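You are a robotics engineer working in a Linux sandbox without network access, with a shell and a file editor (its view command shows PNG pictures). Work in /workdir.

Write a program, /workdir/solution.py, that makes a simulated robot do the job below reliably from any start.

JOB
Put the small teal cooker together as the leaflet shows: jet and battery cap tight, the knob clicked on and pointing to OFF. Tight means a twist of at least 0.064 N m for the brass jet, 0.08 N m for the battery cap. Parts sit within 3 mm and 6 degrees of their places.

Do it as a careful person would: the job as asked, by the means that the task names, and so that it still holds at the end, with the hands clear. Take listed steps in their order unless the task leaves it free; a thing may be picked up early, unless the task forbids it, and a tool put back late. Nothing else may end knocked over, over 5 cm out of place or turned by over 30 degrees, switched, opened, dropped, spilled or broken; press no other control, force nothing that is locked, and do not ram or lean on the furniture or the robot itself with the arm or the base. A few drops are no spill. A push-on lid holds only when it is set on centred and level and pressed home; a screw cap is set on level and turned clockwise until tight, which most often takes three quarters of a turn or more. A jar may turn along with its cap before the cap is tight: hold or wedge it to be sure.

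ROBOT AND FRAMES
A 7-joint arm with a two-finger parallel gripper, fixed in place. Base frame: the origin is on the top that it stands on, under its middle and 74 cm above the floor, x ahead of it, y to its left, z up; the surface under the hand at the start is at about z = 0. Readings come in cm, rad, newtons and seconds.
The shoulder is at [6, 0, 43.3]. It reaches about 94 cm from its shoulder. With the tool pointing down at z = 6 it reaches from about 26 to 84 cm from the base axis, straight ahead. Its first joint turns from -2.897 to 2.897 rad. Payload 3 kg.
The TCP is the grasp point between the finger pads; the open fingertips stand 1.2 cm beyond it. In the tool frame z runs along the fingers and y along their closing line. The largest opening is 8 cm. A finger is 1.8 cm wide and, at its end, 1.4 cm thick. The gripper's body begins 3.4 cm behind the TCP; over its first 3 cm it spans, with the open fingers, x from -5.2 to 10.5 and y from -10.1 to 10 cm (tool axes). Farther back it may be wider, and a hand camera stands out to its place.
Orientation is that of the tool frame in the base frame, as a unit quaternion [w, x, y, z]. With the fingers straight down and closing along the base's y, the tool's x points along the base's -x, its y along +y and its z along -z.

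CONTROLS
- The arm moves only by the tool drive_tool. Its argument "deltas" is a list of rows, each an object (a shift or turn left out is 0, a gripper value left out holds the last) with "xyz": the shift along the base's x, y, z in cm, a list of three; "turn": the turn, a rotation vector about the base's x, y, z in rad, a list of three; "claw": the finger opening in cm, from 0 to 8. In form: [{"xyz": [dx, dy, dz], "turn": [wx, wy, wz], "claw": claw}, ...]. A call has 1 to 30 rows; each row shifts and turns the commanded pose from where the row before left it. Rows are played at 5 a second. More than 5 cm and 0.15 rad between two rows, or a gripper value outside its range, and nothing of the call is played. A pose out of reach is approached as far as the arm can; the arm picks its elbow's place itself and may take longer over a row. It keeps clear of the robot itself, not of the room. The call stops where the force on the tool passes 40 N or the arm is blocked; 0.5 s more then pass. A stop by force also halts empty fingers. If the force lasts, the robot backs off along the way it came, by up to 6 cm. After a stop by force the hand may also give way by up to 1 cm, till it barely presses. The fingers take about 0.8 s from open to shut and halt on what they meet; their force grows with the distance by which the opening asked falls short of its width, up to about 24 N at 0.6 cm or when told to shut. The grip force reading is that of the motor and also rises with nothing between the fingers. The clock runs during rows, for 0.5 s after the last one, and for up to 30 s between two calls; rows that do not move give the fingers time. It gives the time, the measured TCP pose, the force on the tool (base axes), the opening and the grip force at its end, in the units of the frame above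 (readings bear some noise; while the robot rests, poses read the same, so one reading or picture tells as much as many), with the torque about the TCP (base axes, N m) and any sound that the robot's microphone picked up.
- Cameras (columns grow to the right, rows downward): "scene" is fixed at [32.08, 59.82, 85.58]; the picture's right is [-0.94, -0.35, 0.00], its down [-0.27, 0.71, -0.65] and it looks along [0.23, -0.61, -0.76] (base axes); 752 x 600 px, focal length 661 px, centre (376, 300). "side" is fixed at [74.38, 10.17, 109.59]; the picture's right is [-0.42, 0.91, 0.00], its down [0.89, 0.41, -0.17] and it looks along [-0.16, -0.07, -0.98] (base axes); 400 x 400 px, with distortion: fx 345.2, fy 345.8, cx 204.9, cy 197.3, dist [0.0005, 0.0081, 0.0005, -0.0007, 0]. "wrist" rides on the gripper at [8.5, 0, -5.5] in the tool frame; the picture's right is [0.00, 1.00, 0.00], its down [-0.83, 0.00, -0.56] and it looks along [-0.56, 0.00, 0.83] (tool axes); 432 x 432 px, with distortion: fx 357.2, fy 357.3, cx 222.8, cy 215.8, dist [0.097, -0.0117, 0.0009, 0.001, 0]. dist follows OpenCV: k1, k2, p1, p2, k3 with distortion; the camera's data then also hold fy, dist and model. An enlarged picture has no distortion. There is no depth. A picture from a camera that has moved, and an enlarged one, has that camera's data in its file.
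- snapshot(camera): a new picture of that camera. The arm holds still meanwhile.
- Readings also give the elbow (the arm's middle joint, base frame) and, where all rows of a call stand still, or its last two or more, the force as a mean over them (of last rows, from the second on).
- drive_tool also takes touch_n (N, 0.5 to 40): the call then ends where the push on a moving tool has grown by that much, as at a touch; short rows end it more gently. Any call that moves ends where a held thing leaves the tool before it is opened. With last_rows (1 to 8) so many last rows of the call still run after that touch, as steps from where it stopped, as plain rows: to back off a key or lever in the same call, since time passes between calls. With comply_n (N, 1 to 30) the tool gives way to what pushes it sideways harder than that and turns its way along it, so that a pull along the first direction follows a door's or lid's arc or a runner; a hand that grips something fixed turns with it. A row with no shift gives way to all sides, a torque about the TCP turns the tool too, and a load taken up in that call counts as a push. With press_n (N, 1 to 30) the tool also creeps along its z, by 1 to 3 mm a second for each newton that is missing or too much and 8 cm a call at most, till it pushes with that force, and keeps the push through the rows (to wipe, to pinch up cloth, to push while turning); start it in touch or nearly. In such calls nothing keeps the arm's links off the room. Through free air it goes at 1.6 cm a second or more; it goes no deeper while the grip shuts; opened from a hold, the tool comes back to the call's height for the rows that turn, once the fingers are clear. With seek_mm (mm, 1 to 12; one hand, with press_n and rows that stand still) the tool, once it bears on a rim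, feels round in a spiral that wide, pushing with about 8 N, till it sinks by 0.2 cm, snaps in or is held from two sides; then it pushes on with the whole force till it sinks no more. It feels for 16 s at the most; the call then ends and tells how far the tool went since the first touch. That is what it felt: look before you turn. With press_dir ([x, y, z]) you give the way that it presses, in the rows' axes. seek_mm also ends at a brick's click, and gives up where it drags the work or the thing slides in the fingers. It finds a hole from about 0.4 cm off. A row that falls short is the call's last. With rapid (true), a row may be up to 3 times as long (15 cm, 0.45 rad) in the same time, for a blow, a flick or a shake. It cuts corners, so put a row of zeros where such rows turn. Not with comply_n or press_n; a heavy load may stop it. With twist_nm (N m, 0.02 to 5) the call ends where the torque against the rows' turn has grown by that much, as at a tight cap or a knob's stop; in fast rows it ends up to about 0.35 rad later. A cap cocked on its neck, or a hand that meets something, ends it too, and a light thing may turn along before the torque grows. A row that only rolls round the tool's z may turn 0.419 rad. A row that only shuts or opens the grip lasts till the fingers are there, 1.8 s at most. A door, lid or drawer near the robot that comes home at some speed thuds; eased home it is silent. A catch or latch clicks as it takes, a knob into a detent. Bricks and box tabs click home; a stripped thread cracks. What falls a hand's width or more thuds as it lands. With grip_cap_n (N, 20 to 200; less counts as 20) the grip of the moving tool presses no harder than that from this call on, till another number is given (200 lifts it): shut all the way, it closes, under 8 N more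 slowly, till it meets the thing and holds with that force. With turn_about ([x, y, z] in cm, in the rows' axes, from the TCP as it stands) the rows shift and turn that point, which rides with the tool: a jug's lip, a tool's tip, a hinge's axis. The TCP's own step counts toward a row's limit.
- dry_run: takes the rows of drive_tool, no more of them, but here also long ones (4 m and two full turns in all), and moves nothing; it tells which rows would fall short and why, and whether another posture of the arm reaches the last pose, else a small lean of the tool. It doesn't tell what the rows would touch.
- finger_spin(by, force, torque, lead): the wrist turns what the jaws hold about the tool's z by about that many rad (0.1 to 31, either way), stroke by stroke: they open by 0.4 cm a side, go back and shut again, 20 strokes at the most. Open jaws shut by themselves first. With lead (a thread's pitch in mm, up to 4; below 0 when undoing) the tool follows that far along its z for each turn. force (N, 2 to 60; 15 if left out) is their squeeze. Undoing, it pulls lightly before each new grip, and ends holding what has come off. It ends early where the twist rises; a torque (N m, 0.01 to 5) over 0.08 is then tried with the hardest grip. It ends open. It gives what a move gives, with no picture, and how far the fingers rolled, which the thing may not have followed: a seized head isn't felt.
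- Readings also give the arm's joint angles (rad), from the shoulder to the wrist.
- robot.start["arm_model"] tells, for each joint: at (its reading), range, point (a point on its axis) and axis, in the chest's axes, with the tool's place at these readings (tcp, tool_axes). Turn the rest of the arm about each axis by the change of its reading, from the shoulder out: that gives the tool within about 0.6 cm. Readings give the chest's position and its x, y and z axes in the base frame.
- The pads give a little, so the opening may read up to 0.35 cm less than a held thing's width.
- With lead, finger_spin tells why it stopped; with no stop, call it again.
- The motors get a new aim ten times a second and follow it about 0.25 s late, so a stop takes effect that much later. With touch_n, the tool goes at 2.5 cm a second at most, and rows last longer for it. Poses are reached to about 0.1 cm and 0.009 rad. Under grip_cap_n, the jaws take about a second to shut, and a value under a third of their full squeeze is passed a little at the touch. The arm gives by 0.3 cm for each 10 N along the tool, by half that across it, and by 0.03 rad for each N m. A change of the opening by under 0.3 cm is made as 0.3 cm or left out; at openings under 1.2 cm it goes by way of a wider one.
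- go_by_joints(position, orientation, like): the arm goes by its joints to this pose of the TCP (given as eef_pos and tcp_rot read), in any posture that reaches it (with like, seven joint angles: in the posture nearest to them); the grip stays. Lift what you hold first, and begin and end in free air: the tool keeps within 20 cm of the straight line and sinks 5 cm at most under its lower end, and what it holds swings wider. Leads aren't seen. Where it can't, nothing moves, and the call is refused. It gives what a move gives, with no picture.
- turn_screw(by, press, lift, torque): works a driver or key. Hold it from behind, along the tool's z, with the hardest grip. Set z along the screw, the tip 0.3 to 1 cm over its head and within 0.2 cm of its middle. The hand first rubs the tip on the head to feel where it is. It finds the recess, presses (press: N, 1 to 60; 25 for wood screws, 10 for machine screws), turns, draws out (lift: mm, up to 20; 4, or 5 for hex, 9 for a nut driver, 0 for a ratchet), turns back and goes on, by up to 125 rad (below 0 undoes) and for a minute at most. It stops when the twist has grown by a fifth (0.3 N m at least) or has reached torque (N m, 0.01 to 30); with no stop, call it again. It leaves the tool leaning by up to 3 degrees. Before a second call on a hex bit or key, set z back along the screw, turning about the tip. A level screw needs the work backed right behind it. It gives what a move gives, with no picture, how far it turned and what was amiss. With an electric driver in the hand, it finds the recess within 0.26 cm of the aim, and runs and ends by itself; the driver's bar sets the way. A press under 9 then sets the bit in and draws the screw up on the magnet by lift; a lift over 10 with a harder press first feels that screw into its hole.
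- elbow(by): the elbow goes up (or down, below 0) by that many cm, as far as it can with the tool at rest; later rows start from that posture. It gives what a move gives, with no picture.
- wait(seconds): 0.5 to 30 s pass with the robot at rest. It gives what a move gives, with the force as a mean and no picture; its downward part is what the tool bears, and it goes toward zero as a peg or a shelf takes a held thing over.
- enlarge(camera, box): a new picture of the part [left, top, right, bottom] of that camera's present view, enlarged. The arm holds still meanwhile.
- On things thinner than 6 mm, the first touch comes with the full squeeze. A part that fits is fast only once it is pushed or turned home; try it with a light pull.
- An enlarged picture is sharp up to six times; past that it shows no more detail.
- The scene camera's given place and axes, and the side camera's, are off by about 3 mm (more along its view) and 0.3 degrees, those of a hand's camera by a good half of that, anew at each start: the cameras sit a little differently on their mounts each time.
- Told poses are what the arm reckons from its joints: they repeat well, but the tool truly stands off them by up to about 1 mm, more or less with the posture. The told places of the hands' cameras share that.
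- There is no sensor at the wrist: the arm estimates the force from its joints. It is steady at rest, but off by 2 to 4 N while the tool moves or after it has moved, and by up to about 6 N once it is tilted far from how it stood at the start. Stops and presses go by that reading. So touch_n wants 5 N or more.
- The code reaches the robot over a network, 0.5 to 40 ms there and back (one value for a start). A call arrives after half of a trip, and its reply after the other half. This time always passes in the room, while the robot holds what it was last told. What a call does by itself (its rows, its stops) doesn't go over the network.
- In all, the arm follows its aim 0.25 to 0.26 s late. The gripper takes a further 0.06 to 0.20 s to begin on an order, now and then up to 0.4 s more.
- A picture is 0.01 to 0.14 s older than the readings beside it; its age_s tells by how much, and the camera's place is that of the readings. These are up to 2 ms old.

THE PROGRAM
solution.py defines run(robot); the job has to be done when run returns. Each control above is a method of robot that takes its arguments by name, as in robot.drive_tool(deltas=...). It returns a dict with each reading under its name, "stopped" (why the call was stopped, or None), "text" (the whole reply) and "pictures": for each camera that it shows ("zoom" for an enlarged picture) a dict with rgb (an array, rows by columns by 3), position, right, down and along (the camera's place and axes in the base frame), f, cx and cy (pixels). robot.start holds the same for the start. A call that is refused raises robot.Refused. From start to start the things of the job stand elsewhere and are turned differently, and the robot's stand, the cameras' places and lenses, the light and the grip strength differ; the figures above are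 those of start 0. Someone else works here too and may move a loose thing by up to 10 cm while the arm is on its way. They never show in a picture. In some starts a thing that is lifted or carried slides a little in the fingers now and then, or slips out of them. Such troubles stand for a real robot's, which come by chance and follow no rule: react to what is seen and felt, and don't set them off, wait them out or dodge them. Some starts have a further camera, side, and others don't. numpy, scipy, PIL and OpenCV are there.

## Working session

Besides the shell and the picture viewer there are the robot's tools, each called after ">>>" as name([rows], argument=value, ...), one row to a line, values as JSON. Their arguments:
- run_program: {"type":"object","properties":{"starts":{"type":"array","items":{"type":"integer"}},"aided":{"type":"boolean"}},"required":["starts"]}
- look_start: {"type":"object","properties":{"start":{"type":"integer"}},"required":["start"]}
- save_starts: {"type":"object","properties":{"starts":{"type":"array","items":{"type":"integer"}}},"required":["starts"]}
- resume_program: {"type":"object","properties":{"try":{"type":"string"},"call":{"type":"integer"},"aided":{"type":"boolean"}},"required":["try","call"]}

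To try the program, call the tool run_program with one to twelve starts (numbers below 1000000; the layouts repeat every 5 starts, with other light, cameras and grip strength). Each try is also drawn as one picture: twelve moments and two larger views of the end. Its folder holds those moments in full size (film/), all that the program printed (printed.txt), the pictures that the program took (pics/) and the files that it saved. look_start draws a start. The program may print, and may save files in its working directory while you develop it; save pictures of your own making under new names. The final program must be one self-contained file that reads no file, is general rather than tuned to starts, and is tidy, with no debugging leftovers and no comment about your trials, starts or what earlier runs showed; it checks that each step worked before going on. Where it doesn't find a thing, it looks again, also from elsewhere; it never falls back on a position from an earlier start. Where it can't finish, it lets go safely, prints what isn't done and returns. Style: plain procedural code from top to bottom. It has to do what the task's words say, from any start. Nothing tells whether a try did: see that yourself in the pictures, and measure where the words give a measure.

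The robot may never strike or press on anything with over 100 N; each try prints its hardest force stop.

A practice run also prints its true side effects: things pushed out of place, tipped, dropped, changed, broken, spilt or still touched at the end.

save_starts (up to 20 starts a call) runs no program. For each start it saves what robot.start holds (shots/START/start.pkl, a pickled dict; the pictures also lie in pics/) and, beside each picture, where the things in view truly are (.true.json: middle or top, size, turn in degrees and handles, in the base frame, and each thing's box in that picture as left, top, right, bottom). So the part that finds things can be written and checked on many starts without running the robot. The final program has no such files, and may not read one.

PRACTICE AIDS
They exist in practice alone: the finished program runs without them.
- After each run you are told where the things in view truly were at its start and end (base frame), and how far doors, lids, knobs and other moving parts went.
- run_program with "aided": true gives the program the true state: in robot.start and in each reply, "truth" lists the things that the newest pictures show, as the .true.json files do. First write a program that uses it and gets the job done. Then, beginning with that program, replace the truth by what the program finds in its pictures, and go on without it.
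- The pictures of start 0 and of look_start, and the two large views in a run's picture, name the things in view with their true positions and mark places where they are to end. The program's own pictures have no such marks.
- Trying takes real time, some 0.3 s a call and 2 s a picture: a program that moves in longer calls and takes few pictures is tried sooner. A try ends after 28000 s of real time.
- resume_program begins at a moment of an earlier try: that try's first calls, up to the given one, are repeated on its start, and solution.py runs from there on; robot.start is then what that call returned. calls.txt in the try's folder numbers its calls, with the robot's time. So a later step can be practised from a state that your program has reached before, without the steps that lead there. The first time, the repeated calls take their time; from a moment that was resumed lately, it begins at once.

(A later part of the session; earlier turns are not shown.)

```bash
cd /workdir; cat src/d_vision.py
```

```text
# ---------------------------------------------------------------------------------------------- fitting shapes

def project(view, points):
    local = (points - place_of(view.pose)) @ view.pose[:3, :3]
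    return local[..., :2] / np.maximum(local[..., 2:], 0.1) * view.f + view.centre


def sample(image, pixels):
    flat = pixels.reshape(-1, 2).astype(np.float32) - 0.5
    rows = np.resize(flat, (len(flat) // 1000 + 1, 1000, 2))
    values = cv2.remap(image, rows, None, cv2.INTER_LINEAR).reshape(len(rows) * 1000, -1)
    return values[:len(flat)].reshape(*pixels.shape[:-1], values.shape[1])


def edge_field(view, blur):
    """The picture's colour gradients as a structure tensor, scaled so that an edge reads alike at any blur."""
    if blur not in view.fields:
        image = cv2.GaussianBlur(np.sqrt(view.rgb.astype(np.float32) + 4), (0, 0), blur) * blur / 8
        gx, gy = cv2.Sobel(image, cv2.CV_32F, 1, 0), cv2.Sobel(image, cv2.CV_32F, 0, 1)
        view.fields[blur] = np.dstack([(gx * gx).sum(2), (gx * gy).sum(2), (gy * gy).sum(2)])
    return view.fields[blur]


def drawn_edges(view, poses, points, tangents):
    """Where edge points fall in the picture, and the edges' normals there."""
    pixels = project(view, moved(poses, points))
    along = project(view, moved(poses, points + 0.01 * tangents)) - pixels
    along /= np.linalg.norm(along, axis=-1, keepdims=True) + 1e-9
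    return pixels, np.stack([along[..., 1], -along[..., 0]], -1)


def contrasts(field, pixels, normals):
    """The picture's contrast across and along expected edges."""
    xx, xy, yy = np.moveaxis(sample(field, pixels), -1, 0)
    nx, ny = normals[..., 0], normals[..., 1]
    across = np.maximum(xx * nx * nx + 2 * xy * nx * ny + yy * ny * ny, 0)
    return np.sqrt(across), np.sqrt(np.maximum(xx + yy - across, 0))


def support(view, poses, points, tangents, blur):
    """For each pose, how well the picture bears out these edge points: about 0 for nothing, up to 1."""
    scores = []
    for batch in np.array_split(poses, len(poses) * len(points) // 200000 + 1):
        across, along = contrasts(edge_field(view, blur), *drawn_edges(view, batch, points, tangents))
        scores.append(((across - along) / (across + along + 0.25)).sum(-1) / max(len(points), 1))
    return np.concatenate(scores)


def inside(shape, pose, points):
    local = moved(np.linalg.inv(pose), points)
    column, row = (np.hypot(local[..., 0], local[..., 1]) * 50 + 0.5).astype(int), (local[..., 2] * 50 + 0.5).astype(int)
    rows, columns = shape.section.shape
    hit = (local[..., 2] > 0) & (shape.section[np.clip(row, 0, rows - 1), np.minimum(column, columns - 1)] > 0)
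    for low, high in shape.boxes:
        hit |= ((local > low) & (local < high)).all(-1)
    return hit


def in_sight(view, shape, pose, others=()):
    """Which of a shape's edge points the camera can see past the shape itself, the robot and other things."""
    points = moved(pose, shape.points)
    rays = place_of(view.pose) - points
    pixels = project(view, points)
    seen = ((pixels > 3) & (pixels < view.size - 3)).all(1) & (~shape.is_faint | lies_on_side(pose))
    outward, towards = shape.points[:, :2] @ [1, 1j], (rays @ pose[:3, :2]) @ [1, 1j]
    is_grazed = np.abs(np.abs(np.angle(towards / (outward + 1e-9))) - np.pi / 2) < np.pi / 40
    end_on = np.abs(((rays @ pose[:3, :3]) * shape.tangents).sum(1)) / np.linalg.norm(rays, axis=1)
    seen &= np.where(shape.is_wall, is_grazed & (end_on < 0.968), shape.is_straight | (end_on < 0.85))
    points, rays = points[seen, None], rays[seen, None]
    spots = points + np.minimum(np.geomspace(0.08, 30, 60) / np.linalg.norm(rays, axis=2), 1)[..., None] * rays
    hidden = inside(shape, pose, spots)
    for other_shape, other_pose in others:
        hidden |= inside(other_shape, other_pose, spots)
    for box_pose, low, high in view.screens:
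        hidden |= box_distance(box_pose, low, high, spots) < 0
    seen[seen] = ~hidden.any(1)
    return seen


def pull_of_edges(view, pose, points, tangents, blur, width):
    """For each edge point: its pixel and normal, the gap to the picture's nearest edge, and that edge's weight."""
    across = np.linspace(-width, width, 25)
    pixels, normals = drawn_edges(view, pose, points, tangents)
    strength, sideways = contrasts(edge_field(view, blur), pixels[:, None] + across[:, None] * normals[:, None],
                                   normals[:, None])
    is_peak = (strength[:, 1:-1] > strength[:, :-2]) & (strength[:, 1:-1] >= strength[:, 2:])
    merit = is_peak * (np.maximum(strength - sideways, 0) / (strength + 0.25))[:, 1:-1]
    merit *= np.exp(-0.5 * (across[1:-1] / width) ** 2)
    gaps = across[1:-1][merit.argmax(1)]
    return pixels, normals, gaps, merit.max(1) / np.sqrt(1 + (3 * gaps / width) ** 2) / 4


def polish(views, shape, guess, reach, others, frame):
    """Draw a pose onto the nearest edges in the pictures; reach tells how far it may stray along a frame's axes."""
    pose = guess
    axes = np.linalg.inv(guess) @ shift(*place_of(guess - frame)) @ frame
    nudge = np.array([0.01, 0.01, 0.01, 0.1, 0.1, 0.1])
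    for blur, width in ((2, 6), (1.2, 3), (1.2, 2)):
        sights = [(view, in_sight(view, shape, pose, others)) for view in views]
        if min(seen.sum() for _, seen in sights) < 12:
            return pose, 0.0
        for _ in range(4):
            stray = np.linalg.inv(guess @ axes) @ pose @ axes
            rows, values = [np.diag(1 / reach)], [-np.r_[place_of(stray), np.degrees(rotation_between(np.eye(4), stray))] / reach]
            nudged = pose @ axes @ offsets(np.diag(nudge)) @ axes.T
            for view, seen in sights:
                pixels, normals, gaps, weights = pull_of_edges(view, pose, shape.points[seen], shape.tangents[seen], blur, width)
                slopes = ((project(view, moved(nudged, shape.points[seen])) - pixels) * normals).sum(-1).T / nudge
                rows.append(slopes * weights[:, None])
                values.append(gaps * weights)
            step = np.linalg.lstsq(np.vstack(rows), np.concatenate(values), rcond=None)[0]
            pose = pose @ axes @ offsets(step)[0] @ axes.T
    return pose, np.mean([support(view, pose[None], shape.points[seen], shape.tangents[seen], 1.2) for view, seen in sights])


def best_turn(view, shape, pose, others):
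    """The turn about its own axis at which a shape's straight edges fit best."""
    best = (-np.inf, pose)
    for angle in np.arange(-shape.period / 2, shape.period / 2, 15):
        seen = shape.is_straight & in_sight(view, shape, pose @ turn(z=angle + 7.5), others)
        poses = pose @ offsets(lattice([0], [0], [0], [0], [0], angle + np.arange(0, 15, 1.5)))
        scores = support(view, poses, shape.points[seen], shape.tangents[seen], 2) * seen.sum() / (seen.sum() + 10)
        best = max(best, (scores.max(), poses[scores.argmax()]), key=lambda pair: pair[0])
    return best[1]


def turn_by_windows(view, pose):
    """The mixing tube's pose, turned so that its four windows fall on the dark stretches of its wall."""
    wall = ring_points(1.7, 1.7, 360)
    rays = moved(np.linalg.inv(pose), place_of(view.pose)[None]) - wall
    facing = np.flatnonzero((rays * wall)[:, :2].sum(1) > 0.12 * np.linalg.norm(rays, axis=1))
    if len(facing) < 60:
        return pose
    shades = np.log(sample(view.rgb, project(view, moved(pose, wall[facing]))).sum(1) + 10.0)
    angles = np.arange(-45, 45)
    is_window = np.abs((facing - angles[:, None] + 45) % 90 - 45) < 19.5
    return pose @ turn(z=angles[np.argmin(is_window @ (shades - shades.mean()))])


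def fit(view, name, guess, reach, others=(), frame=None):
    """The pose at which a shape fits the picture best, and its score.

    reach gives the search's range along (cm) and about (degrees) the axes of a frame, else of the guess itself.
    """
    shape, reach = SHAPES[name], np.maximum(np.array(reach, float), 1e-3)
    any_turn = shape.period > 0 and reach[5] >= shape.period / 2
    seen = in_sight(view, shape, guess, others) & ~(shape.is_straight & any_turn)
    if seen.sum() < 12:
        return guess, 0.0
    pixel = np.linalg.norm(place_of(guess) - place_of(view.pose)) / view.f
    blur = 3 if shape.radius / pixel > 30 else 2
    step = 1.6 * blur * pixel * np.r_[1, 1, 1.3, np.full(3, 75 / max(shape.radius, shape.height))]
    counts = (reach / step + 0.3).astype(int) * [1, 1, 1, reach[3] > 7, reach[4] > 7, not any_turn]
    steps = lattice(*[np.arange(-count, count + 1) * size for count, size in zip(counts, step)])
    frame = guess if frame is None else frame
    poses = frame @ offsets(steps) @ np.linalg.inv(frame) @ guess
    few = np.flatnonzero(seen)[::seen.sum() // 120 + 1]
    scores = support(view, poses, shape.points[few], shape.tangents[few], blur)
    peaks = np.flatnonzero(scores == maximum_filter(scores.reshape(2 * counts + 1), 3).ravel())
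    results = []
    for index in peaks[np.argsort(-scores[peaks])][:3]:
        pose = poses[index]
        if any_turn:
            pose = turn_by_windows(view, pose) if name == 'mixing tube' else best_turn(view, shape, pose, others)
        results.append(polish([view], shape, pose, reach, others, frame))
    return max(results, key=lambda result: result[1])
```

```bash
cd /workdir; cat src/e_look.py
```

```text
# ---------------------------------------------------------------------------------------------- looking

GOOD_FIT = 0.3
EYE_ANGLE = 34


def camera_pose(picture):
    pose = shift(*picture['position'])
    pose[:3, :3] = np.column_stack([picture['right'], picture['down'], picture['along']])
    return pose


def make_view(job, picture, pose, tool):
    """A picture with its camera, and the boxes of the robot that may hide things in it."""
    half = job.opening / 2
    screens = [job.boxes['plate'], (tool, (-2.4, -10.2, -11), (2.4, 10.2, -3.5))]
    for side in (tool, tool @ turn(z=180)):
        screens += [(side, (-1, half - 0.05, -1.2), (1, half + 1.5, 1.25)), (side, (-1.1, half + 0.5, -3.6), (1.1, half + 2.7, -1))]
    return SimpleNamespace(rgb=picture['rgb'], pose=pose, f=picture['f'], fields={}, screens=screens,
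                           centre=np.array([picture['cx'], picture['cy']]), size=np.array(picture['rgb'].shape[1::-1]))


def look(job, point=None, radius=0.0, camera='wrist'):
    """A new picture, enlarged round a point where one is given."""
    whole = job.robot.start['pictures'][camera]
    size = np.array(whole['rgb'].shape[1::-1])
    middle, half = size / 2, size / 2
    if point is not None:
        pose = job.tool @ job.eye if camera == 'wrist' else camera_pose(whole)
        depth = max((point - place_of(pose)) @ pose[:3, 2], 1)
        half = size / size.min() * np.clip(radius / depth * whole['f'], size.min() / 12, size.min() / 2)
        middle = np.clip(project(make_view(job, whole, pose, job.tool), point), half, size - half)
    box = np.round(np.r_[middle - half, middle + half]).astype(int).tolist()
    picture = job.robot.enlarge(camera=camera, box=box)['pictures']['zoom']
    return make_view(job, picture, camera_pose(picture) @ (job.mount if camera == 'wrist' else np.eye(4)), job.tool)


def neighbours(job, name, pose):
    return [(SHAPES[other], place) for other, place in job.things.items()
            if other != name and apart(pose, place) < SHAPES[name].radius + SHAPES[other].radius + 8]


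def middle_of(name, pose):
    return moved(pose, np.array([[0, 0, SHAPES[name].height / 2]]))[0]


def lowest_z(name, pose):
    return moved(pose, SHAPES[name].points)[..., 2].min(-1)


def extent(name):
    return np.hypot(SHAPES[name].radius, SHAPES[name].height / 2)


def measure(job, name, guess, reach, frame=None, least=GOOD_FIT):
    """The pose of a thing near a guess, from a new picture of the hand's camera, or None where it isn't seen."""
    view = look(job, middle_of(name, guess), 1.1 * extent(name) + max(reach[:3]))
    pose, score = fit(view, name, guess, reach, neighbours(job, name, guess), frame)
    return pose if score > least else None


def expected_view(job, tool):
    """The view of the hand's camera from a tool pose, without a picture of its own."""
    return make_view(job, job.robot.start['pictures']['wrist'], tool @ job.eye, tool)


def drawn_towards(job, name, pose, expected):
    """A measured pose, slid along the line of sight towards the expected one as far as its distance is unsure."""
    sight = middle_of(name, pose) - place_of(job.tool @ job.eye)
    gap = middle_of(name, expected) - middle_of(name, pose)
    return shift(*sight * np.clip(gap @ sight / (sight @ sight), -0.02, 0.02)) @ pose


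def inward(job, point):
    """The heading from a point towards the arm's first joint."""
    return np.degrees(np.arctan2(*(job.arm.points[0] - point)[1::-1]))


def move_to_view(job, point, distance, yaw=0, lean=EYE_ANGLE):
    """Put the hand's camera at a distance from a point, with the tool as near to this yaw and lean as will do."""
    options = lattice(np.arange(-180, 180, 20), [0, 17, EYE_ANGLE, 48], [1, 1.2])
    tools = np.array([shift(*point) @ tool_axes(inward(job, point) + yaw + swing, slant)
                      @ shift(*-place_of(job.eye) - scale * distance * job.eye[:3, 2]) for swing, slant, scale in options])
    costs = strain(job.arm, tools) + np.abs(options - [0, lean, 1]) @ [0.01, 0.02, 4]
    costs[clearance(job, tools, job.opening) < 2] = np.inf
    travel_to_best(job, tools[:, None], costs)


def ground_points(view, pixels, z):
    rays = np.column_stack([(pixels - view.centre) / view.f, np.ones(len(pixels))]) @ view.pose[:3, :3].T
    return place_of(view.pose) + rays * ((z - view.pose[2, 3]) / np.minimum(rays[:, 2:], -0.05))


def cooker_guesses(job, view):
    """Poses at which the deck's outline best covers a teal patch of the picture."""
    cells = lattice(np.arange(-90.0, 100), np.arange(-95.0, 95), [DECK])
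    colours = sample(cv2.GaussianBlur(view.rgb, (0, 0), 1.5), project(view, cells)).astype(np.float32)
    red, green, blue = colours.T
    teal = np.clip(((green + blue) / 2 - red) / (green + 12) * 4 - 0.2, 0, 1) * (green > 0.85 * blue)
    around = lattice(np.arange(-27.0, 28), np.arange(-27.0, 28), [0.5])
    best = []
    for yaw in range(0, 180, 5):
        gaps = box_distance(turn(z=yaw), (-12.5, -14.5, -99), (12.5, 14.5, 99), around)
        deck, border = gaps < 0, (gaps > 1) & (gaps < 7)
        kernel = (deck / deck.sum() - 0.8 * border / border.sum()).reshape(55, 55)
        scores = cv2.filter2D(teal.reshape(190, 190), -1, kernel).ravel()
        scores *= np.abs(np.linalg.norm(cells[:, :2] - job.arm.points[0][:2], axis=1) - 52) < 28
        best.append((scores.max(), *cells[scores.argmax(), :2], yaw))
    score, x, y, yaw = max(best)
    return [shift(x, y) @ turn(z=yaw + flip) @ shift(y=3) for flip in (0, 180)] if score > 0.15 else []


def spot_cooker(job):
    """The cooker's rough pose from the first camera that shows it, or None."""
    for camera in ('scene', 'side', 'wrist'):
        guesses = cooker_guesses(job, look(job, camera=camera)) if camera in job.robot.start['pictures'] else []
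        if guesses:
            view = look(job, moved(guesses[0], np.array([[0, -3, DECK]]))[0], 23, camera)
            pose, score = max((fit(view, 'cooker', guess, [2.5, 2.5, 0.3, 0.2, 0.2, 8]) for guess in guesses),
                              key=lambda result: result[1])
            if score > GOOD_FIT:
                return level(pose)
    return None


def put_cooker(job, pose):
    """Note the cooker's pose, which its features and the parts fitted to it share."""
    change = pose @ np.linalg.inv(job.things.get('cooker', pose))
    job.things.update({name: change @ job.things[name] for name in job.done})
    job.things.update({name: pose @ place for name, place in FEATURES.items()}, cooker=pose)
    job.boxes['cooker'] = (pose, (-12.5, -17.5, 0), (12.5, 11.5, DECK))
    job.boxes.setdefault('leaflet', (pose @ shift(y=13) @ turn(x=-36), (-26, 0, 0), (26, 14, 33)))
    job.boxes.setdefault('wall', (pose, (-99, 40, 0), (99, 99, 99)))


def topmost(job, site, feature):
    return ([feature] + [name for name in job.done if PARTS[name].site == site and name != 'pot rest'])[-1]


def swing_aside(job, angle):
    """Take the arm out of the cameras' way by turning it gently about its first joint."""
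    hub = shift(*job.arm.points[0])
    start = shift(z=max(0, 38 - job.tool[2, 3])) @ job.tool
    go_straight(job, start)
    follow(job, np.array([hub @ turn(z=part) @ np.linalg.inv(hub) @ start for part in np.linspace(0, angle, 15)]), touch_n=12)


def find_cooker(job):
    """Find the cooker from afar, then take its pose from above by the things on its three sites."""
    for swing in (0, 25, -50, 75):
        if swing:
            swing_aside(job, swing)
        pose = spot_cooker(job)
        if pose is None:
            continue
        put_cooker(job, shift(z=-pose[2, 3]) @ pose)
        move_to_view(job, moved(pose, np.array([[0, -7, DECK]]))[0], 30)
        sites = {BURNER: 'boss', VALVE: 'stem', IGNITER: 'battery tube'}
        names = [topmost(job, site, feature) for site, feature in sites.items()]
        seen = [measure(job, name, job.things[name], [1.8, 1.8, 0.02, 0.1, 0.1, 0]) for name in names]
        if all(place is not None for place in seen):
            ours, theirs = np.array(list(sites)) @ [1, 1j], np.array([place[:2, 3] for place in seen]) @ [1, 1j]
            yaw = np.angle(np.vdot(ours - ours.mean(), theirs - theirs.mean()))
            origins = theirs - ours * np.exp(1j * yaw)
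            if np.abs(origins - origins.mean()).max() < 0.3:
                put_cooker(job, shift(origins.mean().real, origins.mean().imag) @ turn(z=np.degrees(yaw)))
                return
    raise Setback('the cooker was not found')


def calibrate_camera(job):
    """Find how far the hand's camera sits off its told place, from views of the burner's boss from four sides."""
    axes, places = [], []
    for yaw, lean in ((0, 30), (-90, 0), (50, 0), (140, 0)):
        move_to_view(job, place_of(job.things['boss']), 16, yaw, lean)
        pose = measure(job, 'boss', job.things['boss'], [0.7, 0.7, 0.4, 0.1, 0.1, 0])
        if pose is None:
            raise Setback('the boss was not seen')
        axes.append((job.tool @ job.eye)[:3, :3])
        places.append(place_of(pose))
    matrix = np.vstack([np.hstack([np.eye(3), -axis]) for axis in axes] + [[0, 0, 0.5, 0, 0, 0]])
    values = np.r_[np.ravel(places), 0.5 * FEATURES['boss'][2, 3]]
    answer = np.linalg.lstsq(matrix, values, rcond=None)[0]
    if np.abs(matrix @ answer - values).max() > 0.2:
        raise Setback('the views of the boss disagree')
    job.mount = job.mount @ shift(*answer[3:])
    put_cooker(job, shift(*answer[:2]) @ turn(z=heading(job.things['cooker'])))


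def unscreened(view):
    """A view as it would be without the robot in the way and without a border."""
    return SimpleNamespace(**{**vars(view), 'screens': [], 'centre': view.centre + 1000, 'size': view.size + 2000})


def oddness(view, name, pose):
    """What is taken off a fit's score where the part's top face doesn't show the colour of its material."""
    radius, z, tone = BATTERY_BAND if name == 'battery' and lies_on_side(pose) else TOP_FACES[name]
    around = ring_points(SHAPES[name].radius + 0.8, 0, 40) + np.r_[middle_of(name, pose)[:2], lowest_z(name, pose)]
    face, ground = (np.median(sample(view.rgb, project(view, points)), 0)
                    for points in (moved(pose, ring_points(radius, z, 40)), around))
    warmth, lightness = (face[0] - face[2]) / (face[0] + face[2] + 10), face.sum() / (ground.sum() + 1)
    is_right = {'golden': warmth > 0.25, 'grey': warmth < 0.25, 'dark': warmth < 0.25 and lightness < 0.9,
                'light': warmth < 0.25 and lightness > (0.7 if is_upright(pose) else 0.3)}[tone]
    return 0.0 if is_right else 0.2


def overlaps(name, points, things):
    """Whether a part at these points would lie in one of the given things."""
    hits = np.zeros(len(points), bool)
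    for other, place in things.items():
        small, large = sorted(SHAPES[thing].radius for thing in (name, other))
        distances = np.linalg.norm(points[:, :2] - place[:2, 3], axis=1)
        hits |= np.abs(distances - large + 0.5) < small if 'pot rest' in (name, other) else distances < 0.8 * small + large
    return hits


def likely_places(job, view, name, taken, attitude):
    """The free places in a wide picture at which a part's edges find the most support, with their scores."""
    shape = SHAPES[name]
    axis = np.arange(4, view.rgb.shape[0] - 3, 2.5)
    pixels = lattice(axis, axis)
    points, on_deck = ground_points(view, pixels, BOARD), ground_points(view, pixels, DECK)
    over_cooker = box_distance(*job.boxes['cooker'], on_deck) < 0.01
    points[over_cooker] = on_deck[over_cooker]
    poses = offsets(np.hstack([points, 0 * points])) @ attitude
    tiles = (4 * pixels // view.rgb.shape[0]) @ [4, 1]
    scores = np.zeros(len(poses))
    for tile in np.unique(tiles):
        seen = in_sight(unscreened(view), shape, shift(*np.median(points[tiles == tile], 0)) @ attitude)
        few = np.flatnonzero(seen & ~(shape.is_straight & (shape.period > 60)))
        few = few[::len(few) // 50 + 1]
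        scores[tiles == tile] = support(view, poses[tiles == tile], shape.points[few], shape.tangents[few], 1.6)
    scores[overlaps(name, points, taken)] = 0
    peaks = np.flatnonzero(scores == maximum_filter(scores.reshape(len(axis), -1), 9).ravel())
    peaks = peaks[np.argsort(-scores[peaks])][:20]
    scores = scores[peaks] - [oddness(view, name, pose) for pose in poses[peaks]]
    return [(scores[index], poses[peaks[index]]) for index in np.argsort(-scores)[:3] if scores[index] > 0.1]


def identify(view, name, guess, reach):
    """A part's pose near a guess, its score less what speaks against it, and the number of its points in sight."""
    pose, score = fit(view, name, guess, [reach, reach, 0.05, 0.1, 0.1, 180 * bool(SHAPES[name].period)])
    seen, whole = (in_sight(sight, SHAPES[name], pose).sum() for sight in (view, unscreened(view)))
    return level(pose), score * min(1, 1.25 * seen / whole) - oddness(view, name, pose), seen


def search(job, point, distance, yaw=0):
    """Look at the ground round a point and note the parts that lie there.

    Where fits compete for a place, the one wins that explains the most edges. Small parts come last, on the
    places that are left.
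    """
    move_to_view(job, point, distance, yaw)
    view = look(job)
    taken = {name: job.things[name] for name in job.done + ['stem', 'battery tube']}
    loose = [name for name in PARTS if name not in (*job.done, job.held)
             and not (name in job.things and not in_sight(view, SHAPES[name], job.things[name]).any())]
    for are_small, least in ((False, 0.35), (True, 0.17)):
        fits = [(name, *identify(view, name, guess, 0.3)) for name in loose if (SHAPES[name].radius < 1) == are_small
                for _, guess in likely_places(job, view, name, taken, np.eye(4))]
        for name, pose, score, _ in sorted(fits, key=lambda entry: (least - 0.1 - entry[2]) * entry[3]):
            if score < least or name in taken or overlaps(name, place_of(pose)[None], taken)[0]:
                continue
            if name not in job.things or apart(pose, job.things[name]) > 0.5:
                pose, score, _ = identify(look(job, middle_of(name, pose), 1.1 * extent(name) + 1), name, pose, 0.4)
                if score < GOOD_FIT:
                    continue
                job.things[name] = pose
            taken[name] = job.things[name]
    return view


def attitudes(name):
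    """The ways in which a part may lie on level ground after a fall: upright, tipped, on its side, upside down."""
    shape = SHAPES[name]
    kinds = [(0, 1), (22, 6), (180, 1)] + [(55, 10), (90, 20)] * int(shape.radius < 3)
    poses = [turn(z=360 * k / count) @ turn(y=angle) @ turn(z=30 * (name == 'jet')) @ shift(z=-shape.height / 2)
             for angle, count in kinds for k in range(count)]
    return [shift(z=-lowest_z(name, pose)) @ pose for pose in poses]


def without_others(job, view, name):
    """A view whose edges are blanked out where they belong to known things other than this part."""
    mask = np.ones(view.rgb.shape[:2], np.float32)
    for other, pose in job.things.items():
        if other not in (name, 'cooker'):
            shape = SHAPES[other]
            size = 1.5 + 0.12 * view.f / np.linalg.norm(place_of(pose - view.pose))
            for pixel in project(view, moved(pose, shape.points[in_sight(view, shape, pose)])):
                cv2.circle(mask, tuple(pixel.astype(int).tolist()), int(size), 0, -1)
    return SimpleNamespace(**{**vars(view), 'fields': {blur: edge_field(view, blur) * mask[..., None] for blur in (1.6, 2, 3)}})


def sight_frame(view, point):
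    """A frame at a point with its z along the camera's line of sight."""
    ray = point - place_of(view.pose)
    return shift(*point) @ turn(z=np.degrees(np.arctan2(ray[1], ray[0]))) @ turn(y=np.degrees(np.arccos(ray[2] / np.linalg.norm(ray))))


def judged(views, name, pose, score):
    """A fit with its merit, the score less what speaks against it, and its weight, which grows with its edges."""
    shape, shares, cells = SHAPES[name], [], 0
    for view in views:
        seen = in_sight(view, shape, pose)
        shares.append(seen.sum() / max(in_sight(unscreened(view), shape, pose).sum(), 1))
        cells += len(np.unique(project(view, moved(pose, shape.points[seen])) // (view.size / 36), axis=0))
    merit = score * min(1, 1.25 * np.mean(shares)) - np.mean([oddness(view, name, pose) for view in views])
    return SimpleNamespace(pose=pose, merit=merit, weight=(merit - 0.15) * np.sqrt(cells), views=views)


def fallen_places(job, view, name):
    """The distinct points of a wide picture at which a part most likely lies, flat or on its side."""
    bare = without_others(job, view, name)
    guesses = [pair for attitude in attitudes(name) for pair in likely_places(job, bare, name, {}, attitude)]
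    chosen = []
    for _, pose in sorted(guesses, key=lambda pair: -pair[0]):
        gaps = [np.linalg.norm(middle_of(name, pose) - middle_of(name, other)) for other in chosen]
        if min(gaps, default=99) > 1 + extent(name) / 2 and sum(lies_on_side(other) == lies_on_side(pose) for other in chosen) < 2:
            chosen.append(pose)
    return [middle_of(name, pose) for pose in chosen]


def reduced(view):
    """A view at a third of its size, in which a rough guess is drawn onto its edges more easily."""
    return SimpleNamespace(rgb=cv2.resize(view.rgb, None, fx=1 / 3, fy=1 / 3, interpolation=cv2.INTER_AREA), fields={},
                           pose=view.pose, f=view.f / 3, centre=view.centre / 3, size=view.size / 3, screens=view.screens)


def fit_any_way(job, views, name, point):
    """The best fit to all views of a part with its middle near a point, in any attitude."""
    shape, small = SHAPES[name], [reduced(view) for view in views]
    bare = without_others(job, small[0], name)
    frame, size = sight_frame(views[0], point), 0.5 + 0.2 * extent(name) if len(views) == 1 else 0.2
    fits = []
    for attitude in attitudes(name):
        guess = shift(*point - middle_of(name, attitude)) @ attitude
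        guess = fit(bare, name, guess, [size, size, 0, 7, 7, 180 if shape.period else 7], (), frame)[0]
        fits.append(judged(small, name, *polish(small, shape, guess, np.array([2, 2, 2, 40, 40, 40]), (), frame)))
    fits = [judged(views, name, *polish(views, shape, rough.pose, np.array([1, 1, 1, 15, 15, 15]), (), frame))
            for rough in sorted(fits, key=lambda entry: -entry.weight)[:6]]
    return max(fits, key=lambda entry: entry.weight)


def examine(job, view, name):
    """Find how a part lies that was dropped or pushed, at whatever height and in whatever attitude.

    The likeliest places in a wide view are enlarged, and the best of them are looked at from two more sides.
    """
    points = [middle_of(name, job.things.get(name, job.last_seen[name]))]
    points += [] if name in job.things else fallen_places(job, view, name)
    fits = [fit_any_way(job, [look(job, point, 1.1 * extent(name) + 1.5)], name, point) for point in points]
    for first in sorted((entry for entry in fits if entry.merit > GOOD_FIT), key=lambda entry: -entry.weight)[:2]:
        middle, views, placed = middle_of(name, first.pose), list(first.views), []
        for yaw in (70, -70):
            move_to_view(job, middle, 13 + 2 * extent(name), yaw, 0)
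            views.append(look(job, middle, 1.1 * extent(name) + 2))
            placed.append(fit(reduced(views[-1]), name, first.pose, [0.2, 0.2, 3, 7, 7, 7], (), sight_frame(views[0], middle)))
        best = max((fit_any_way(job, views, name, middle_of(name, pose)) for pose, _ in placed), key=lambda entry: entry.weight)
        if best.merit > GOOD_FIT:
            job.things[name] = best.pose
            return


def find_parts(job, wanted):
    """Search until the wanted parts are found: where they were last seen, beside the cooker, then farther round."""
    cooker = job.things['cooker']
    views = [(job.last_seen[name], distance, yaw) for name in wanted if name in job.last_seen
             for distance, yaw in ((30, 0), (40, 70))]
    places = [(28, -3), (-28, -3), (30, 7), (-28, -12), (0, -4), (40, -6), (-40, -3), (18, -14), (-18, 6), (0, -22)]
    views += [(cooker @ shift(x, y), 36, yaw) for yaw in (0, 70) for x, y in places]
    for pose, distance, yaw in views:
        if all(name in job.things for name in wanted):
            return
        try:
            missing = [name for name in wanted if name in job.last_seen and name not in job.things]
            view = search(job, np.r_[pose[:2, 3], BOARD], distance, yaw)
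            for name in missing:
                examine(job, view, name)
        except Setback as setback:
            print(f'One view is left out: {setback}.')
```

```bash
cd /workdir; cat src/f_steps.py
```

```text
# ---------------------------------------------------------------------------------------------- handling

def spins(period):
    """Turns about the z axis in steps of a period, or in small steps where any turn will do."""
    return np.array([turn(z=angle) for angle in np.arange(0, 360, period or 10)])


def twist_reach(name):
    """How far a part's turn about its axis is searched when it is looked at again, in degrees."""
    return {0: 0, 60: 30, 90: 45, 360: 12}[SHAPES[name].period]


def grip_on(name, lean, tips):
    """The tool's pose in a part's frame while it holds the part."""
    corner = 1.2 * np.cos(np.radians(lean)) + 0.9 * np.sin(np.radians(abs(lean)))
    return shift(PARTS[name].offset, 0, tips + corner) @ tool_axes(0, lean)


def seat_of(job, name):
    """The pose at which a part comes to rest on the cooker, with its x towards the back, where OFF is."""
    return job.things['cooker'] @ shift(*PARTS[name].site, PARTS[name].seat) @ turn(z=90)


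def things_under(job, name, pose):
    """The things that a part at a pose lies on, in or against."""
    points = moved(pose, SHAPES[name].points[::5])
    names = [other for other, place in job.things.items()
             if apart(place, pose) < 1 or shape_distance(SHAPES[other], place, points).min() < -0.2]
    return names + ['ground'] + [other for other, box in job.boxes.items() if other in ('cooker', 'holder')
                                 and box_distance(*box, place_of(pose)[None])[0] < 0.3]


def fingertip_height(tools, opening):
    """The height of the fingertips' lowest corner."""
    return moved(tools, lattice([-0.9, 0.9], [-opening / 2 - 1.2, opening / 2 + 1.2], [1.2]))[..., 2].min(-1)


def hover_over(job, name, leans):
    """Go to a pose just short of the best grip on a part. Returns the tool's pose for that grip.

    A part that doesn't stand upright is taken at any lean, with the fingertips kept above its lowest point.
    """
    part, pose, period = PARTS[name], job.things[name], SHAPES[name].period
    options = [(spin @ grip_on(name, lean, tips), 0.03 * abs(lean) + (lean < 0) + 3 * (tips - part.tips[0]))
               for spin in spins(period * (part.has_flats and not lies_on_side(pose))) for tips in part.tips
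               for lean in (leans if is_upright(pose) else range(-160, 161, 8))]
    grips, costs = map(np.array, zip(*options))
    tools = pose @ grips
    rises = (lowest_z(name, pose) + 0.1 - fingertip_height(tools, job.opening)).clip(min=0)
    tools[:, 2, 3] += rises
    is_usable = (rises < 1) & (tilt(tools) > 110) & (np.abs(tools[:, 2, 1]) < 0.45)
    grips, tools, costs = grips[is_usable], tools[is_usable], (costs + rises + 6 * np.abs(tools[:, 2, 1]))[is_usable]
    if not is_usable.any():
        raise NoWay(f'the {name} offers no grip')
    choices = np.stack([backed_off(tools), tools, shift(z=1.5) @ tools], 1)
    gaps = np.min([clearance(job, choices[:, k], job.opening, things_under(job, name, pose)) for k in range(3)], 0)
    costs += strain(job.arm, tools) + strain(job.arm, choices[:, 0]) + 2 * np.maximum(0, 1.5 - gaps)
    if period == 360:
        costs += strain(job.arm, seat_of(job, name) @ grips).clip(max=20)
    return tools[travel_to_best(job, choices, np.where(gaps > 0, costs, np.inf))]


def backed_off(tools):
    """Poses from which the hand comes to low grips, and to which it draws back: behind and above them."""
    ahead = tools[..., :3, 2] * [1, 1, 0]
    behind = tools @ shift(z=-4)
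    behind[..., :3, 3] += [0, 0, 1.5] - 2 * ahead
    return behind


def get_clear(job):
    """Lift the hand off its work: straight up, or backwards where the robot's stand is in the way."""
    below = [pose[2, 3] + SHAPES[name].height for name, pose in job.things.items()
             if name not in ('cooker', job.held) and apart(pose, job.tool) < SHAPES[name].radius + 3]
    lowest = lowest_z(job.held, job.things[job.held]) if job.held else job.tool[2, 3] - 1.5
    raised = shift(z=np.clip(max(below + [4]) + 1.5 - lowest, 0, 12)) @ job.tool
    balls = hand_balls(job, job.opening)[len(BODY_BALLS):]
    rising = moved(line(job.tool, raised, [0.3, 0.6, 1]), balls[:, :3])
    if lowest > 5 or (box_distance(*job.boxes['plate'], rising) - balls[:, 3]).min() > 2:
        go_straight(job, raised)
        return
    behind = backed_off(job.tool)
    if job.held:
        go_straight(job, shift(z=max(0, 2.45 - lowest)) @ job.tool)
    go_straight(job, shift(*place_of(behind - job.tool) * [0.4, 0.4, 0.1]) @ job.tool)
    go_straight(job, behind)


def reach_for(job, name, leans):
    """Bring the open jaws round a part, and make sure that it lies between them."""
    stands = is_upright(job.things[name])
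    if stands:
        job.things[name] = level(job.things[name])
    set_jaws(job, PARTS[name].width + PLAY)
    goal, touches = hover_over(job, name, leans), 0
    for reach, least in ((0.8, GOOD_FIT if stands else 0.22), (0.5, 0.22), (0.4, 0.22), (0.4, 0.22), (0.4, 0.22)):
        before = job.things[name]
        if in_sight(expected_view(job, job.tool), SHAPES[name], before).sum() > 40:
            pose = measure(job, name, before, [reach, reach, 0.005, 0.1, 0.1, twist_reach(name) * stands],
                           shift(*place_of(before)), least)
            if pose is None:
                break
            job.things[name] = level(pose) if stands else pose
        is_turned = PARTS[name].has_flats and stands
        goal = (job.things[name] @ np.linalg.inv(before) if is_turned else shift(*place_of(job.things[name] - before))) @ goal
        if is_near(job.tool, goal, 0.2, 5):
            return
        if is_near(job.tool, goal, 4, 180) or not feel_towards(job, goal @ shift(z=-3.3), 0.5):
            touches += feel_towards(job, goal, 0.4)
        if touches == 2 and is_near(job.tool, goal, 0.8, 5):
            goal = shift(z=job.tool[2, 3] + 0.1 - goal[2, 3]) @ goal
    get_clear(job)
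    lose(job, name)
    raise Setback(f'the {name} is not where it was seen')


def pick_up(job, name):
    reach_for(job, name, PARTS[name].leans)
    set_jaws(job, 0)
    if abs(job.opening - PARTS[name].width) > 0.25:
        set_jaws(job, PARTS[name].width + PLAY)
        get_clear(job)
        lose(job, name)
        raise Setback(f'the jaws did not close on the {name} as they should')
    job.setbacks_in_hand = 0
    job.held, job.grip = name, np.linalg.inv(job.tool) @ job.things[name]
    job.grip[1, 3] = 0
    if name == 'battery':
        job.boxes.setdefault('holder', (job.things[name], (-1.2, -1.2, 0), (1.2, 1.2, 1.2)))
    get_clear(job)


def lean_of_grip(job):
    """The tool's lean against the held part's axis, in degrees."""
    return np.degrees(np.arctan2(job.grip[0, 2], -job.grip[2, 2]))


def free_spots(job, name, shunned):
    """The places on the boards, between those where the parts first lay, that suit a part best."""
    spots = np.array([(first + second) / 2 for first in job.homes for second in job.homes
                      if np.linalg.norm(first - second) < 25 and tuple(first) <= tuple(second)])
    gaps = [shape_distance(SHAPES[other], pose, spots + [0, 0, 0.5]) for other, pose in job.things.items()
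            if other not in (name, 'cooker')] + [box_distance(*job.boxes[box], spots) for box in {'cooker', 'holder'} & set(job.boxes)]
    costs = np.maximum(0, 5 + SHAPES[name].radius - np.min(gaps, 0)) + 0.03 * np.linalg.norm(spots - place_of(job.tool), axis=1)
    costs += np.maximum(0, 22 - np.linalg.norm((spots - job.arm.points[0])[:, :2], axis=1))
    if shunned is not None:
        costs += np.maximum(0, 15 - np.linalg.norm(spots - place_of(shunned), axis=1))
    return spots[np.argsort(costs)[:5]]


def put_down(job, shunned=None):
    """Set a held part down on a free spot: upright, or on its side where the grip allows no more."""
    if job.held is None:
        return
    name = job.held
    axes = np.array([tool_axes(yaw, lean) for yaw, lean in lattice(np.arange(0, 360, 30), np.arange(-48, 67, 3))])
    errors = np.abs(tilt(axes @ job.grip) - 90 * (abs(lean_of_grip(job)) > 95))
    axes, errors = axes[errors < 25], errors[errors < 25]
    axes[:, :2, 3] = -moved(axes @ job.grip, np.array([[0, 0, SHAPES[name].height / 2]]))[:, 0, :2]
    axes[:, 2, 3] = -np.minimum(lowest_z(name, axes @ job.grip), fingertip_height(axes, job.opening + PLAY))
    spots = free_spots(job, name, shunned)
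    tools = np.concatenate([shift(*spot) @ axes for spot in spots])
    gaps = clearance(job, tools, job.opening + PLAY, ['ground'])
    costs = strain(job.arm, tools) + np.add.outer(0.2 * np.arange(len(spots)), 0.25 * errors).ravel() + 2 * np.maximum(0, 1.5 - gaps)
    goal = tools[travel_to_best(job, np.stack([shift(z=3) @ tools, tools], 1), np.where(gaps > 0.2, costs, np.inf))]
    feel_towards(job, shift(z=0.6) @ goal, 0.4)
    feel_towards(job, shift(z=-0.1) @ goal, 0.13)
    job.held = None
    set_jaws(job, PARTS[name].width + PLAY)
    get_clear(job)
    if not is_upright(job.things[name]) or job.things[name][2, 3] > BOARD + 0.2:
        lose(job, name)


def locate(job, name):
    if name not in job.things:
        find_parts(job, [name])
        if name not in job.things:
            raise Setback(f'the {name} was not found')


def make_room(job, name):
    """Move the nearest loose part that can be taken away from a part that the hand cannot get at."""
    pose = job.things[name]
    gaps = {other: shape_distance(SHAPES[other], job.things[other], middle_of(name, pose)[None])[0]
            for other in PARTS if other in job.things and other not in (name, *job.done)}
    for other in sorted((other for other in gaps if gaps[other] < 11), key=gaps.get):
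        try:
            pick_up(job, other)
        except NoWay:
            continue
        put_down(job, pose)
        return
    lose(job, name)
    raise NoWay(f'the hand cannot get at the {name}')


def fetch(job, name):
    """Get a part into the fingers in a grip that it can be fitted with; stand it up or make room as needed."""
    leans = PARTS[name].leans
    for _ in range(5):
        locate(job, name)
        try:
            pick_up(job, name)
        except NoWay:
            make_room(job, name)
            continue
        if min(leans) - 5 < lean_of_grip(job) < max(leans) + 5:
            return
        put_down(job)
    raise Setback(f'no good grip on the {name} was found')


def measure_grip(job):
    """See where the held part sits along the jaws' line, whether it has slid in the fingers, and how far."""
    name, expected = job.held, job.things[job.held]
    twist = 0.5 if PARTS[name].has_flats else min(twist_reach(name), 4)
    for reach in ([0.3, 0.15, 0.3, 0.5, 4, twist], [0.9, 0.07, 1.2, 0.5, 24, min(twist, 1)]):
        pose = measure(job, name, expected, reach, level(job.tool))
        if pose is not None:
            grip = np.linalg.inv(job.tool) @ drawn_towards(job, name, pose, expected)
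            job.grip = shift(y=grip[1, 3] - job.grip[1, 3]) @ job.grip
            if not is_near(grip, job.grip, 0.1, 2):
                job.grip = grip
            job.things[name] = job.tool @ job.grip
            return
    raise Setback(f'the {name} is not seen clearly in the fingers')


def peeking_offset(job, guide, above):
    """The shift of the tool, from a pose above the site, that shows the camera most of the guide."""
    best = (-np.inf, None)
    for back, up in lattice([-3, -1.5, 0, 1.5, 3, 4.5, 6], [0, 2, 4]):
        tool = shift(*level(above)[:3, :3] @ [-back, 0, up]) @ above
        others = [(SHAPES[name], job.things[name]) for name in job.done if name != guide] + [(SHAPES[job.held], tool @ job.grip)]
        share = in_sight(expected_view(job, tool), SHAPES[guide], job.things[guide], others).mean()
        best = max(best, (share - 0.012 * (abs(back) + up), np.linalg.inv(above) @ tool), key=lambda pair: pair[0])
    return best[1]


def carry_to_cooker(job, name):
    """Bring the held part over its place. Returns its seat as measured there, and the lift that clears the site."""
    part = PARTS[name]
    seats = seat_of(job, name) @ spins(0 if name == 'jet' else SHAPES[name].period)
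    top = max(pose[2, 3] + SHAPES[other].height for other, pose in job.things.items()
              if other not in (name, 'cooker', 'boss') and apart(pose, seats[0]) < 1) if job.done else part.entry
    lift = shift(z=max(top, DECK) + 0.9 - part.seat)
    held_from = np.linalg.inv(job.grip)
    peek = peeking_offset(job, part.guide, lift @ seats[0] @ held_from)
    choices = np.stack([lift @ seats @ held_from @ peek, lift @ seats @ held_from,
                        shift(z=max(0, part.entry - 2.5 - part.seat)) @ seats @ held_from], 1)
    gaps = np.minimum(clearance(job, choices[:, 0], job.opening),
                      clearance(job, choices[:, 2], job.opening + PLAY, things_under(job, name, seats[0])))
    costs = strain(job.arm, choices[:, 0]) + strain(job.arm, choices[:, 2]) + 2 * np.maximum(0, 1.5 - gaps)
    seat = seats[travel_to_best(job, choices, np.where(gaps > 0, costs, np.inf))]
    guide = measure(job, part.guide, job.things[part.guide], [0.5, 0.5, 0.05, 0.1, 0.1, 0])
    if guide is None:
        job.cooker_in_doubt = True
        raise Setback(f'the {part.guide} is not where it was seen')
    return shift(*(guide - seat)[:2, 3]) @ seat, lift


def set_down(job, name):
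    """Lower the held part onto its place until it bears, let it go and see how it lies.

    Where it bears too high, the tool feels round for the way in.
    """
    part = PARTS[name]
    seat, lift = carry_to_cooker(job, name)
    measure_grip(job)
    for _ in range(3):
        goal = seat @ np.linalg.inv(job.grip)
        go_straight(job, lift @ goal)
        feel_towards(job, shift(z=part.entry + 0.4 - part.seat) @ goal, 0.3)
        feel_towards(job, shift(z=-0.5) @ goal, 0.13)
        measure_grip(job)
        if job.things[name][2, 3] > part.release:
            take_in(job, job.robot.drive_tool(deltas=[{}] * 5, press_n=10, seek_mm=4, press_dir=[0, 0, -1]))
            measure_grip(job)
        if job.things[name][2, 3] < part.release:
            job.held = None
            set_jaws(job, part.width + PLAY)
            inspect(job, name, seat)
            return
        get_clear(job)
        measure_grip(job)
    job.cooker_in_doubt = True
    raise Setback(f'the {name} does not go into its place')


def inspect(job, name, expected):
    """Draw the open hand back and measure how a part lies, from a second side where it seems amiss."""
    get_clear(job)
    middle = middle_of(name, expected)
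    for swing in (0, 80):
        move_to_view(job, middle, 12 + 2 * extent(name), heading(job.tool) - inward(job, middle) + swing, 0)
        pose = measure(job, name, expected, [0.5, 0.5, 0.7, 5, 5, twist_reach(name)], least=0.4)
        if pose is not None:
            job.things[name] = drawn_towards(job, name, pose, expected)
            if lies_in_place(job, name, expected[2, 3] + 0.2):
                return
    if pose is None:
        lose(job, name)
        raise Setback(f'the {name} is not seen in its place')


def lies_in_place(job, name, highest):
    """Whether a part was last seen centred, level and rightly turned on its site, no higher than given."""
    if name not in job.things or job.held == name:
        return False
    pose, period = np.linalg.inv(seat_of(job, name)) @ job.things[name], SHAPES[name].period
    twist = (heading(pose) + period / 2) % period - period / 2 if period >= 90 else 0
    return (apart(pose, np.eye(4)) < 0.27 and tilt(pose) < 4.5 and abs(twist) < 4.5
            and PARTS[name].end - 0.25 < job.things[name][2, 3] < highest)


def screw_home(job, name):
    """Turn a part that sits on its thread clockwise until the twist has risen to its torque."""
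    part = PARTS[name]
    reach_for(job, name, leans=(0,))
    for _ in range(5):
        reply = take_in(job, job.robot.finger_spin(by=20, force=15, torque=part.torque, lead=part.pitch))
        if reply['stopped']:
            break
    set_jaws(job, part.width + PLAY)
    inspect(job, name, shift(z=part.end - job.things[name][2, 3]) @ job.things[name])
    if 'torque asked for' not in str(reply['stopped']):
        raise Setback(f'the {name} did not come tight')


def click_home(job, name):
    """Press on the knob with the shut fingertips, a little harder each time, until it snaps onto its stem."""
    knob = job.things[name]
    set_jaws(job, 0)
    tools = np.array([level(knob) @ shift(z=SHAPES[name].height + 1.2) @ tool_axes(yaw) for yaw in (0, 180)])
    choices = np.stack([shift(z=2) @ tools, tools], 1)
    goal = tools[travel_to_best(job, choices, strain(job.arm, tools))]
    go_straight(job, shift(z=0.7) @ goal)
    feel_towards(job, shift(z=-0.6) @ goal, 0.13)
    depth, snapped = 0.0, False
    while not snapped and job.push < 32 and depth < 2:
        depth += 0.15
        snapped = 'snap' in take_in(job, job.robot.drive_tool(deltas=[{'xyz': [0, 0, -0.15]}]))['text']
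    take_in(job, job.robot.drive_tool(deltas=[{'xyz': [0, 0, (depth + 0.5) / 3]}] * 3))
    set_jaws(job, 5)
    inspect(job, name, knob)
    if not snapped:
        raise Setback(f'the {name} did not click')


def fit_part(job, name):
    """One step of the leaflet, taken up at whatever stage it has reached."""
    part = PARTS[name]
    if job.held != name or job.cooker_in_doubt or job.setbacks_in_hand > 1:
        put_down(job)
    if job.cooker_in_doubt:
        find_cooker(job)
        job.cooker_in_doubt = False
    locate(job, name)
    if not lies_in_place(job, name, part.seat + 0.2):
        if job.held is None:
            fetch(job, name)
        set_down(job, name)
        if not lies_in_place(job, name, part.seat + 0.2):
            raise Setback(f'the {name} does not lie as it should')
    if part.pitch:
        screw_home(job, name)
    if name == 'knob':
        click_home(job, name)
    if not lies_in_place(job, name, part.end + 0.2):
        raise Setback(f'the {name} is not home')
    job.done.append(name)


def persist(job, step, *arguments, tries=7):
    """Try a step until it works. Returns whether it did."""
    for attempt in range(tries):
        try:
            if attempt:
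                get_clear(job)
            step(job, *arguments)
            return True
        except (Setback, job.robot.Refused) as setback:
            job.setbacks_in_hand = job.setbacks_in_hand + 1 if job.held else 0
            print(f'Setback: {setback}.')
    return False


def begin(robot):
    """The state of the job at its start."""
    model, chest = robot.start['arm_model'], np.array(robot.start['chest position'])
    tool = shift(*(chest + model['tcp']))
    tool[:3, :3] = Rotation.from_matrix(np.transpose(model['tool_axes'])).as_matrix()
    low, high = np.transpose(model['range'])
    arm = SimpleNamespace(at=np.array(model['at']), low=low, high=high, points=chest + model['point'], tool=tool,
                          axes=model['axis'] / np.linalg.norm(model['axis'], axis=1, keepdims=True))
    plate = (shift(*arm.points[0] - [0, 0, 33.3]), (-30, -12.5, -3), (8.7, 21.5, 0))
    job = SimpleNamespace(robot=robot, arm=arm, boxes={'plate': plate, 'ground': (np.eye(4), (-999, -999, -99), (999, 999, BOARD))}, things={}, last_seen={}, done=[], held=None,
                          grip=None, homes=[], setbacks_in_hand=0, mount=np.eye(4), cooker_in_doubt=False)
    take_in(job, robot.start)
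    job.eye = np.linalg.inv(job.tool) @ camera_pose(robot.start['pictures']['wrist'])
    return job


def run(robot):
    job = begin(robot)
    if persist(job, find_cooker, tries=2) and persist(job, calibrate_camera, tries=3):
        find_parts(job, list(PARTS))
        job.homes = [place_of(job.things[name]) for name in PARTS if name in job.things and job.things[name][2, 3] < 2]
        for name in PARTS:
            if not persist(job, fit_part, name):
                break
            print(f'The {name} is in place.')
    persist(job, put_down, tries=2)
    persist(job, get_clear, tries=1)
    missing = [name for name in PARTS if name not in job.done]
    print(f'Not done: {", ".join(missing)}.' if missing else 'The cooker is put together.')
```

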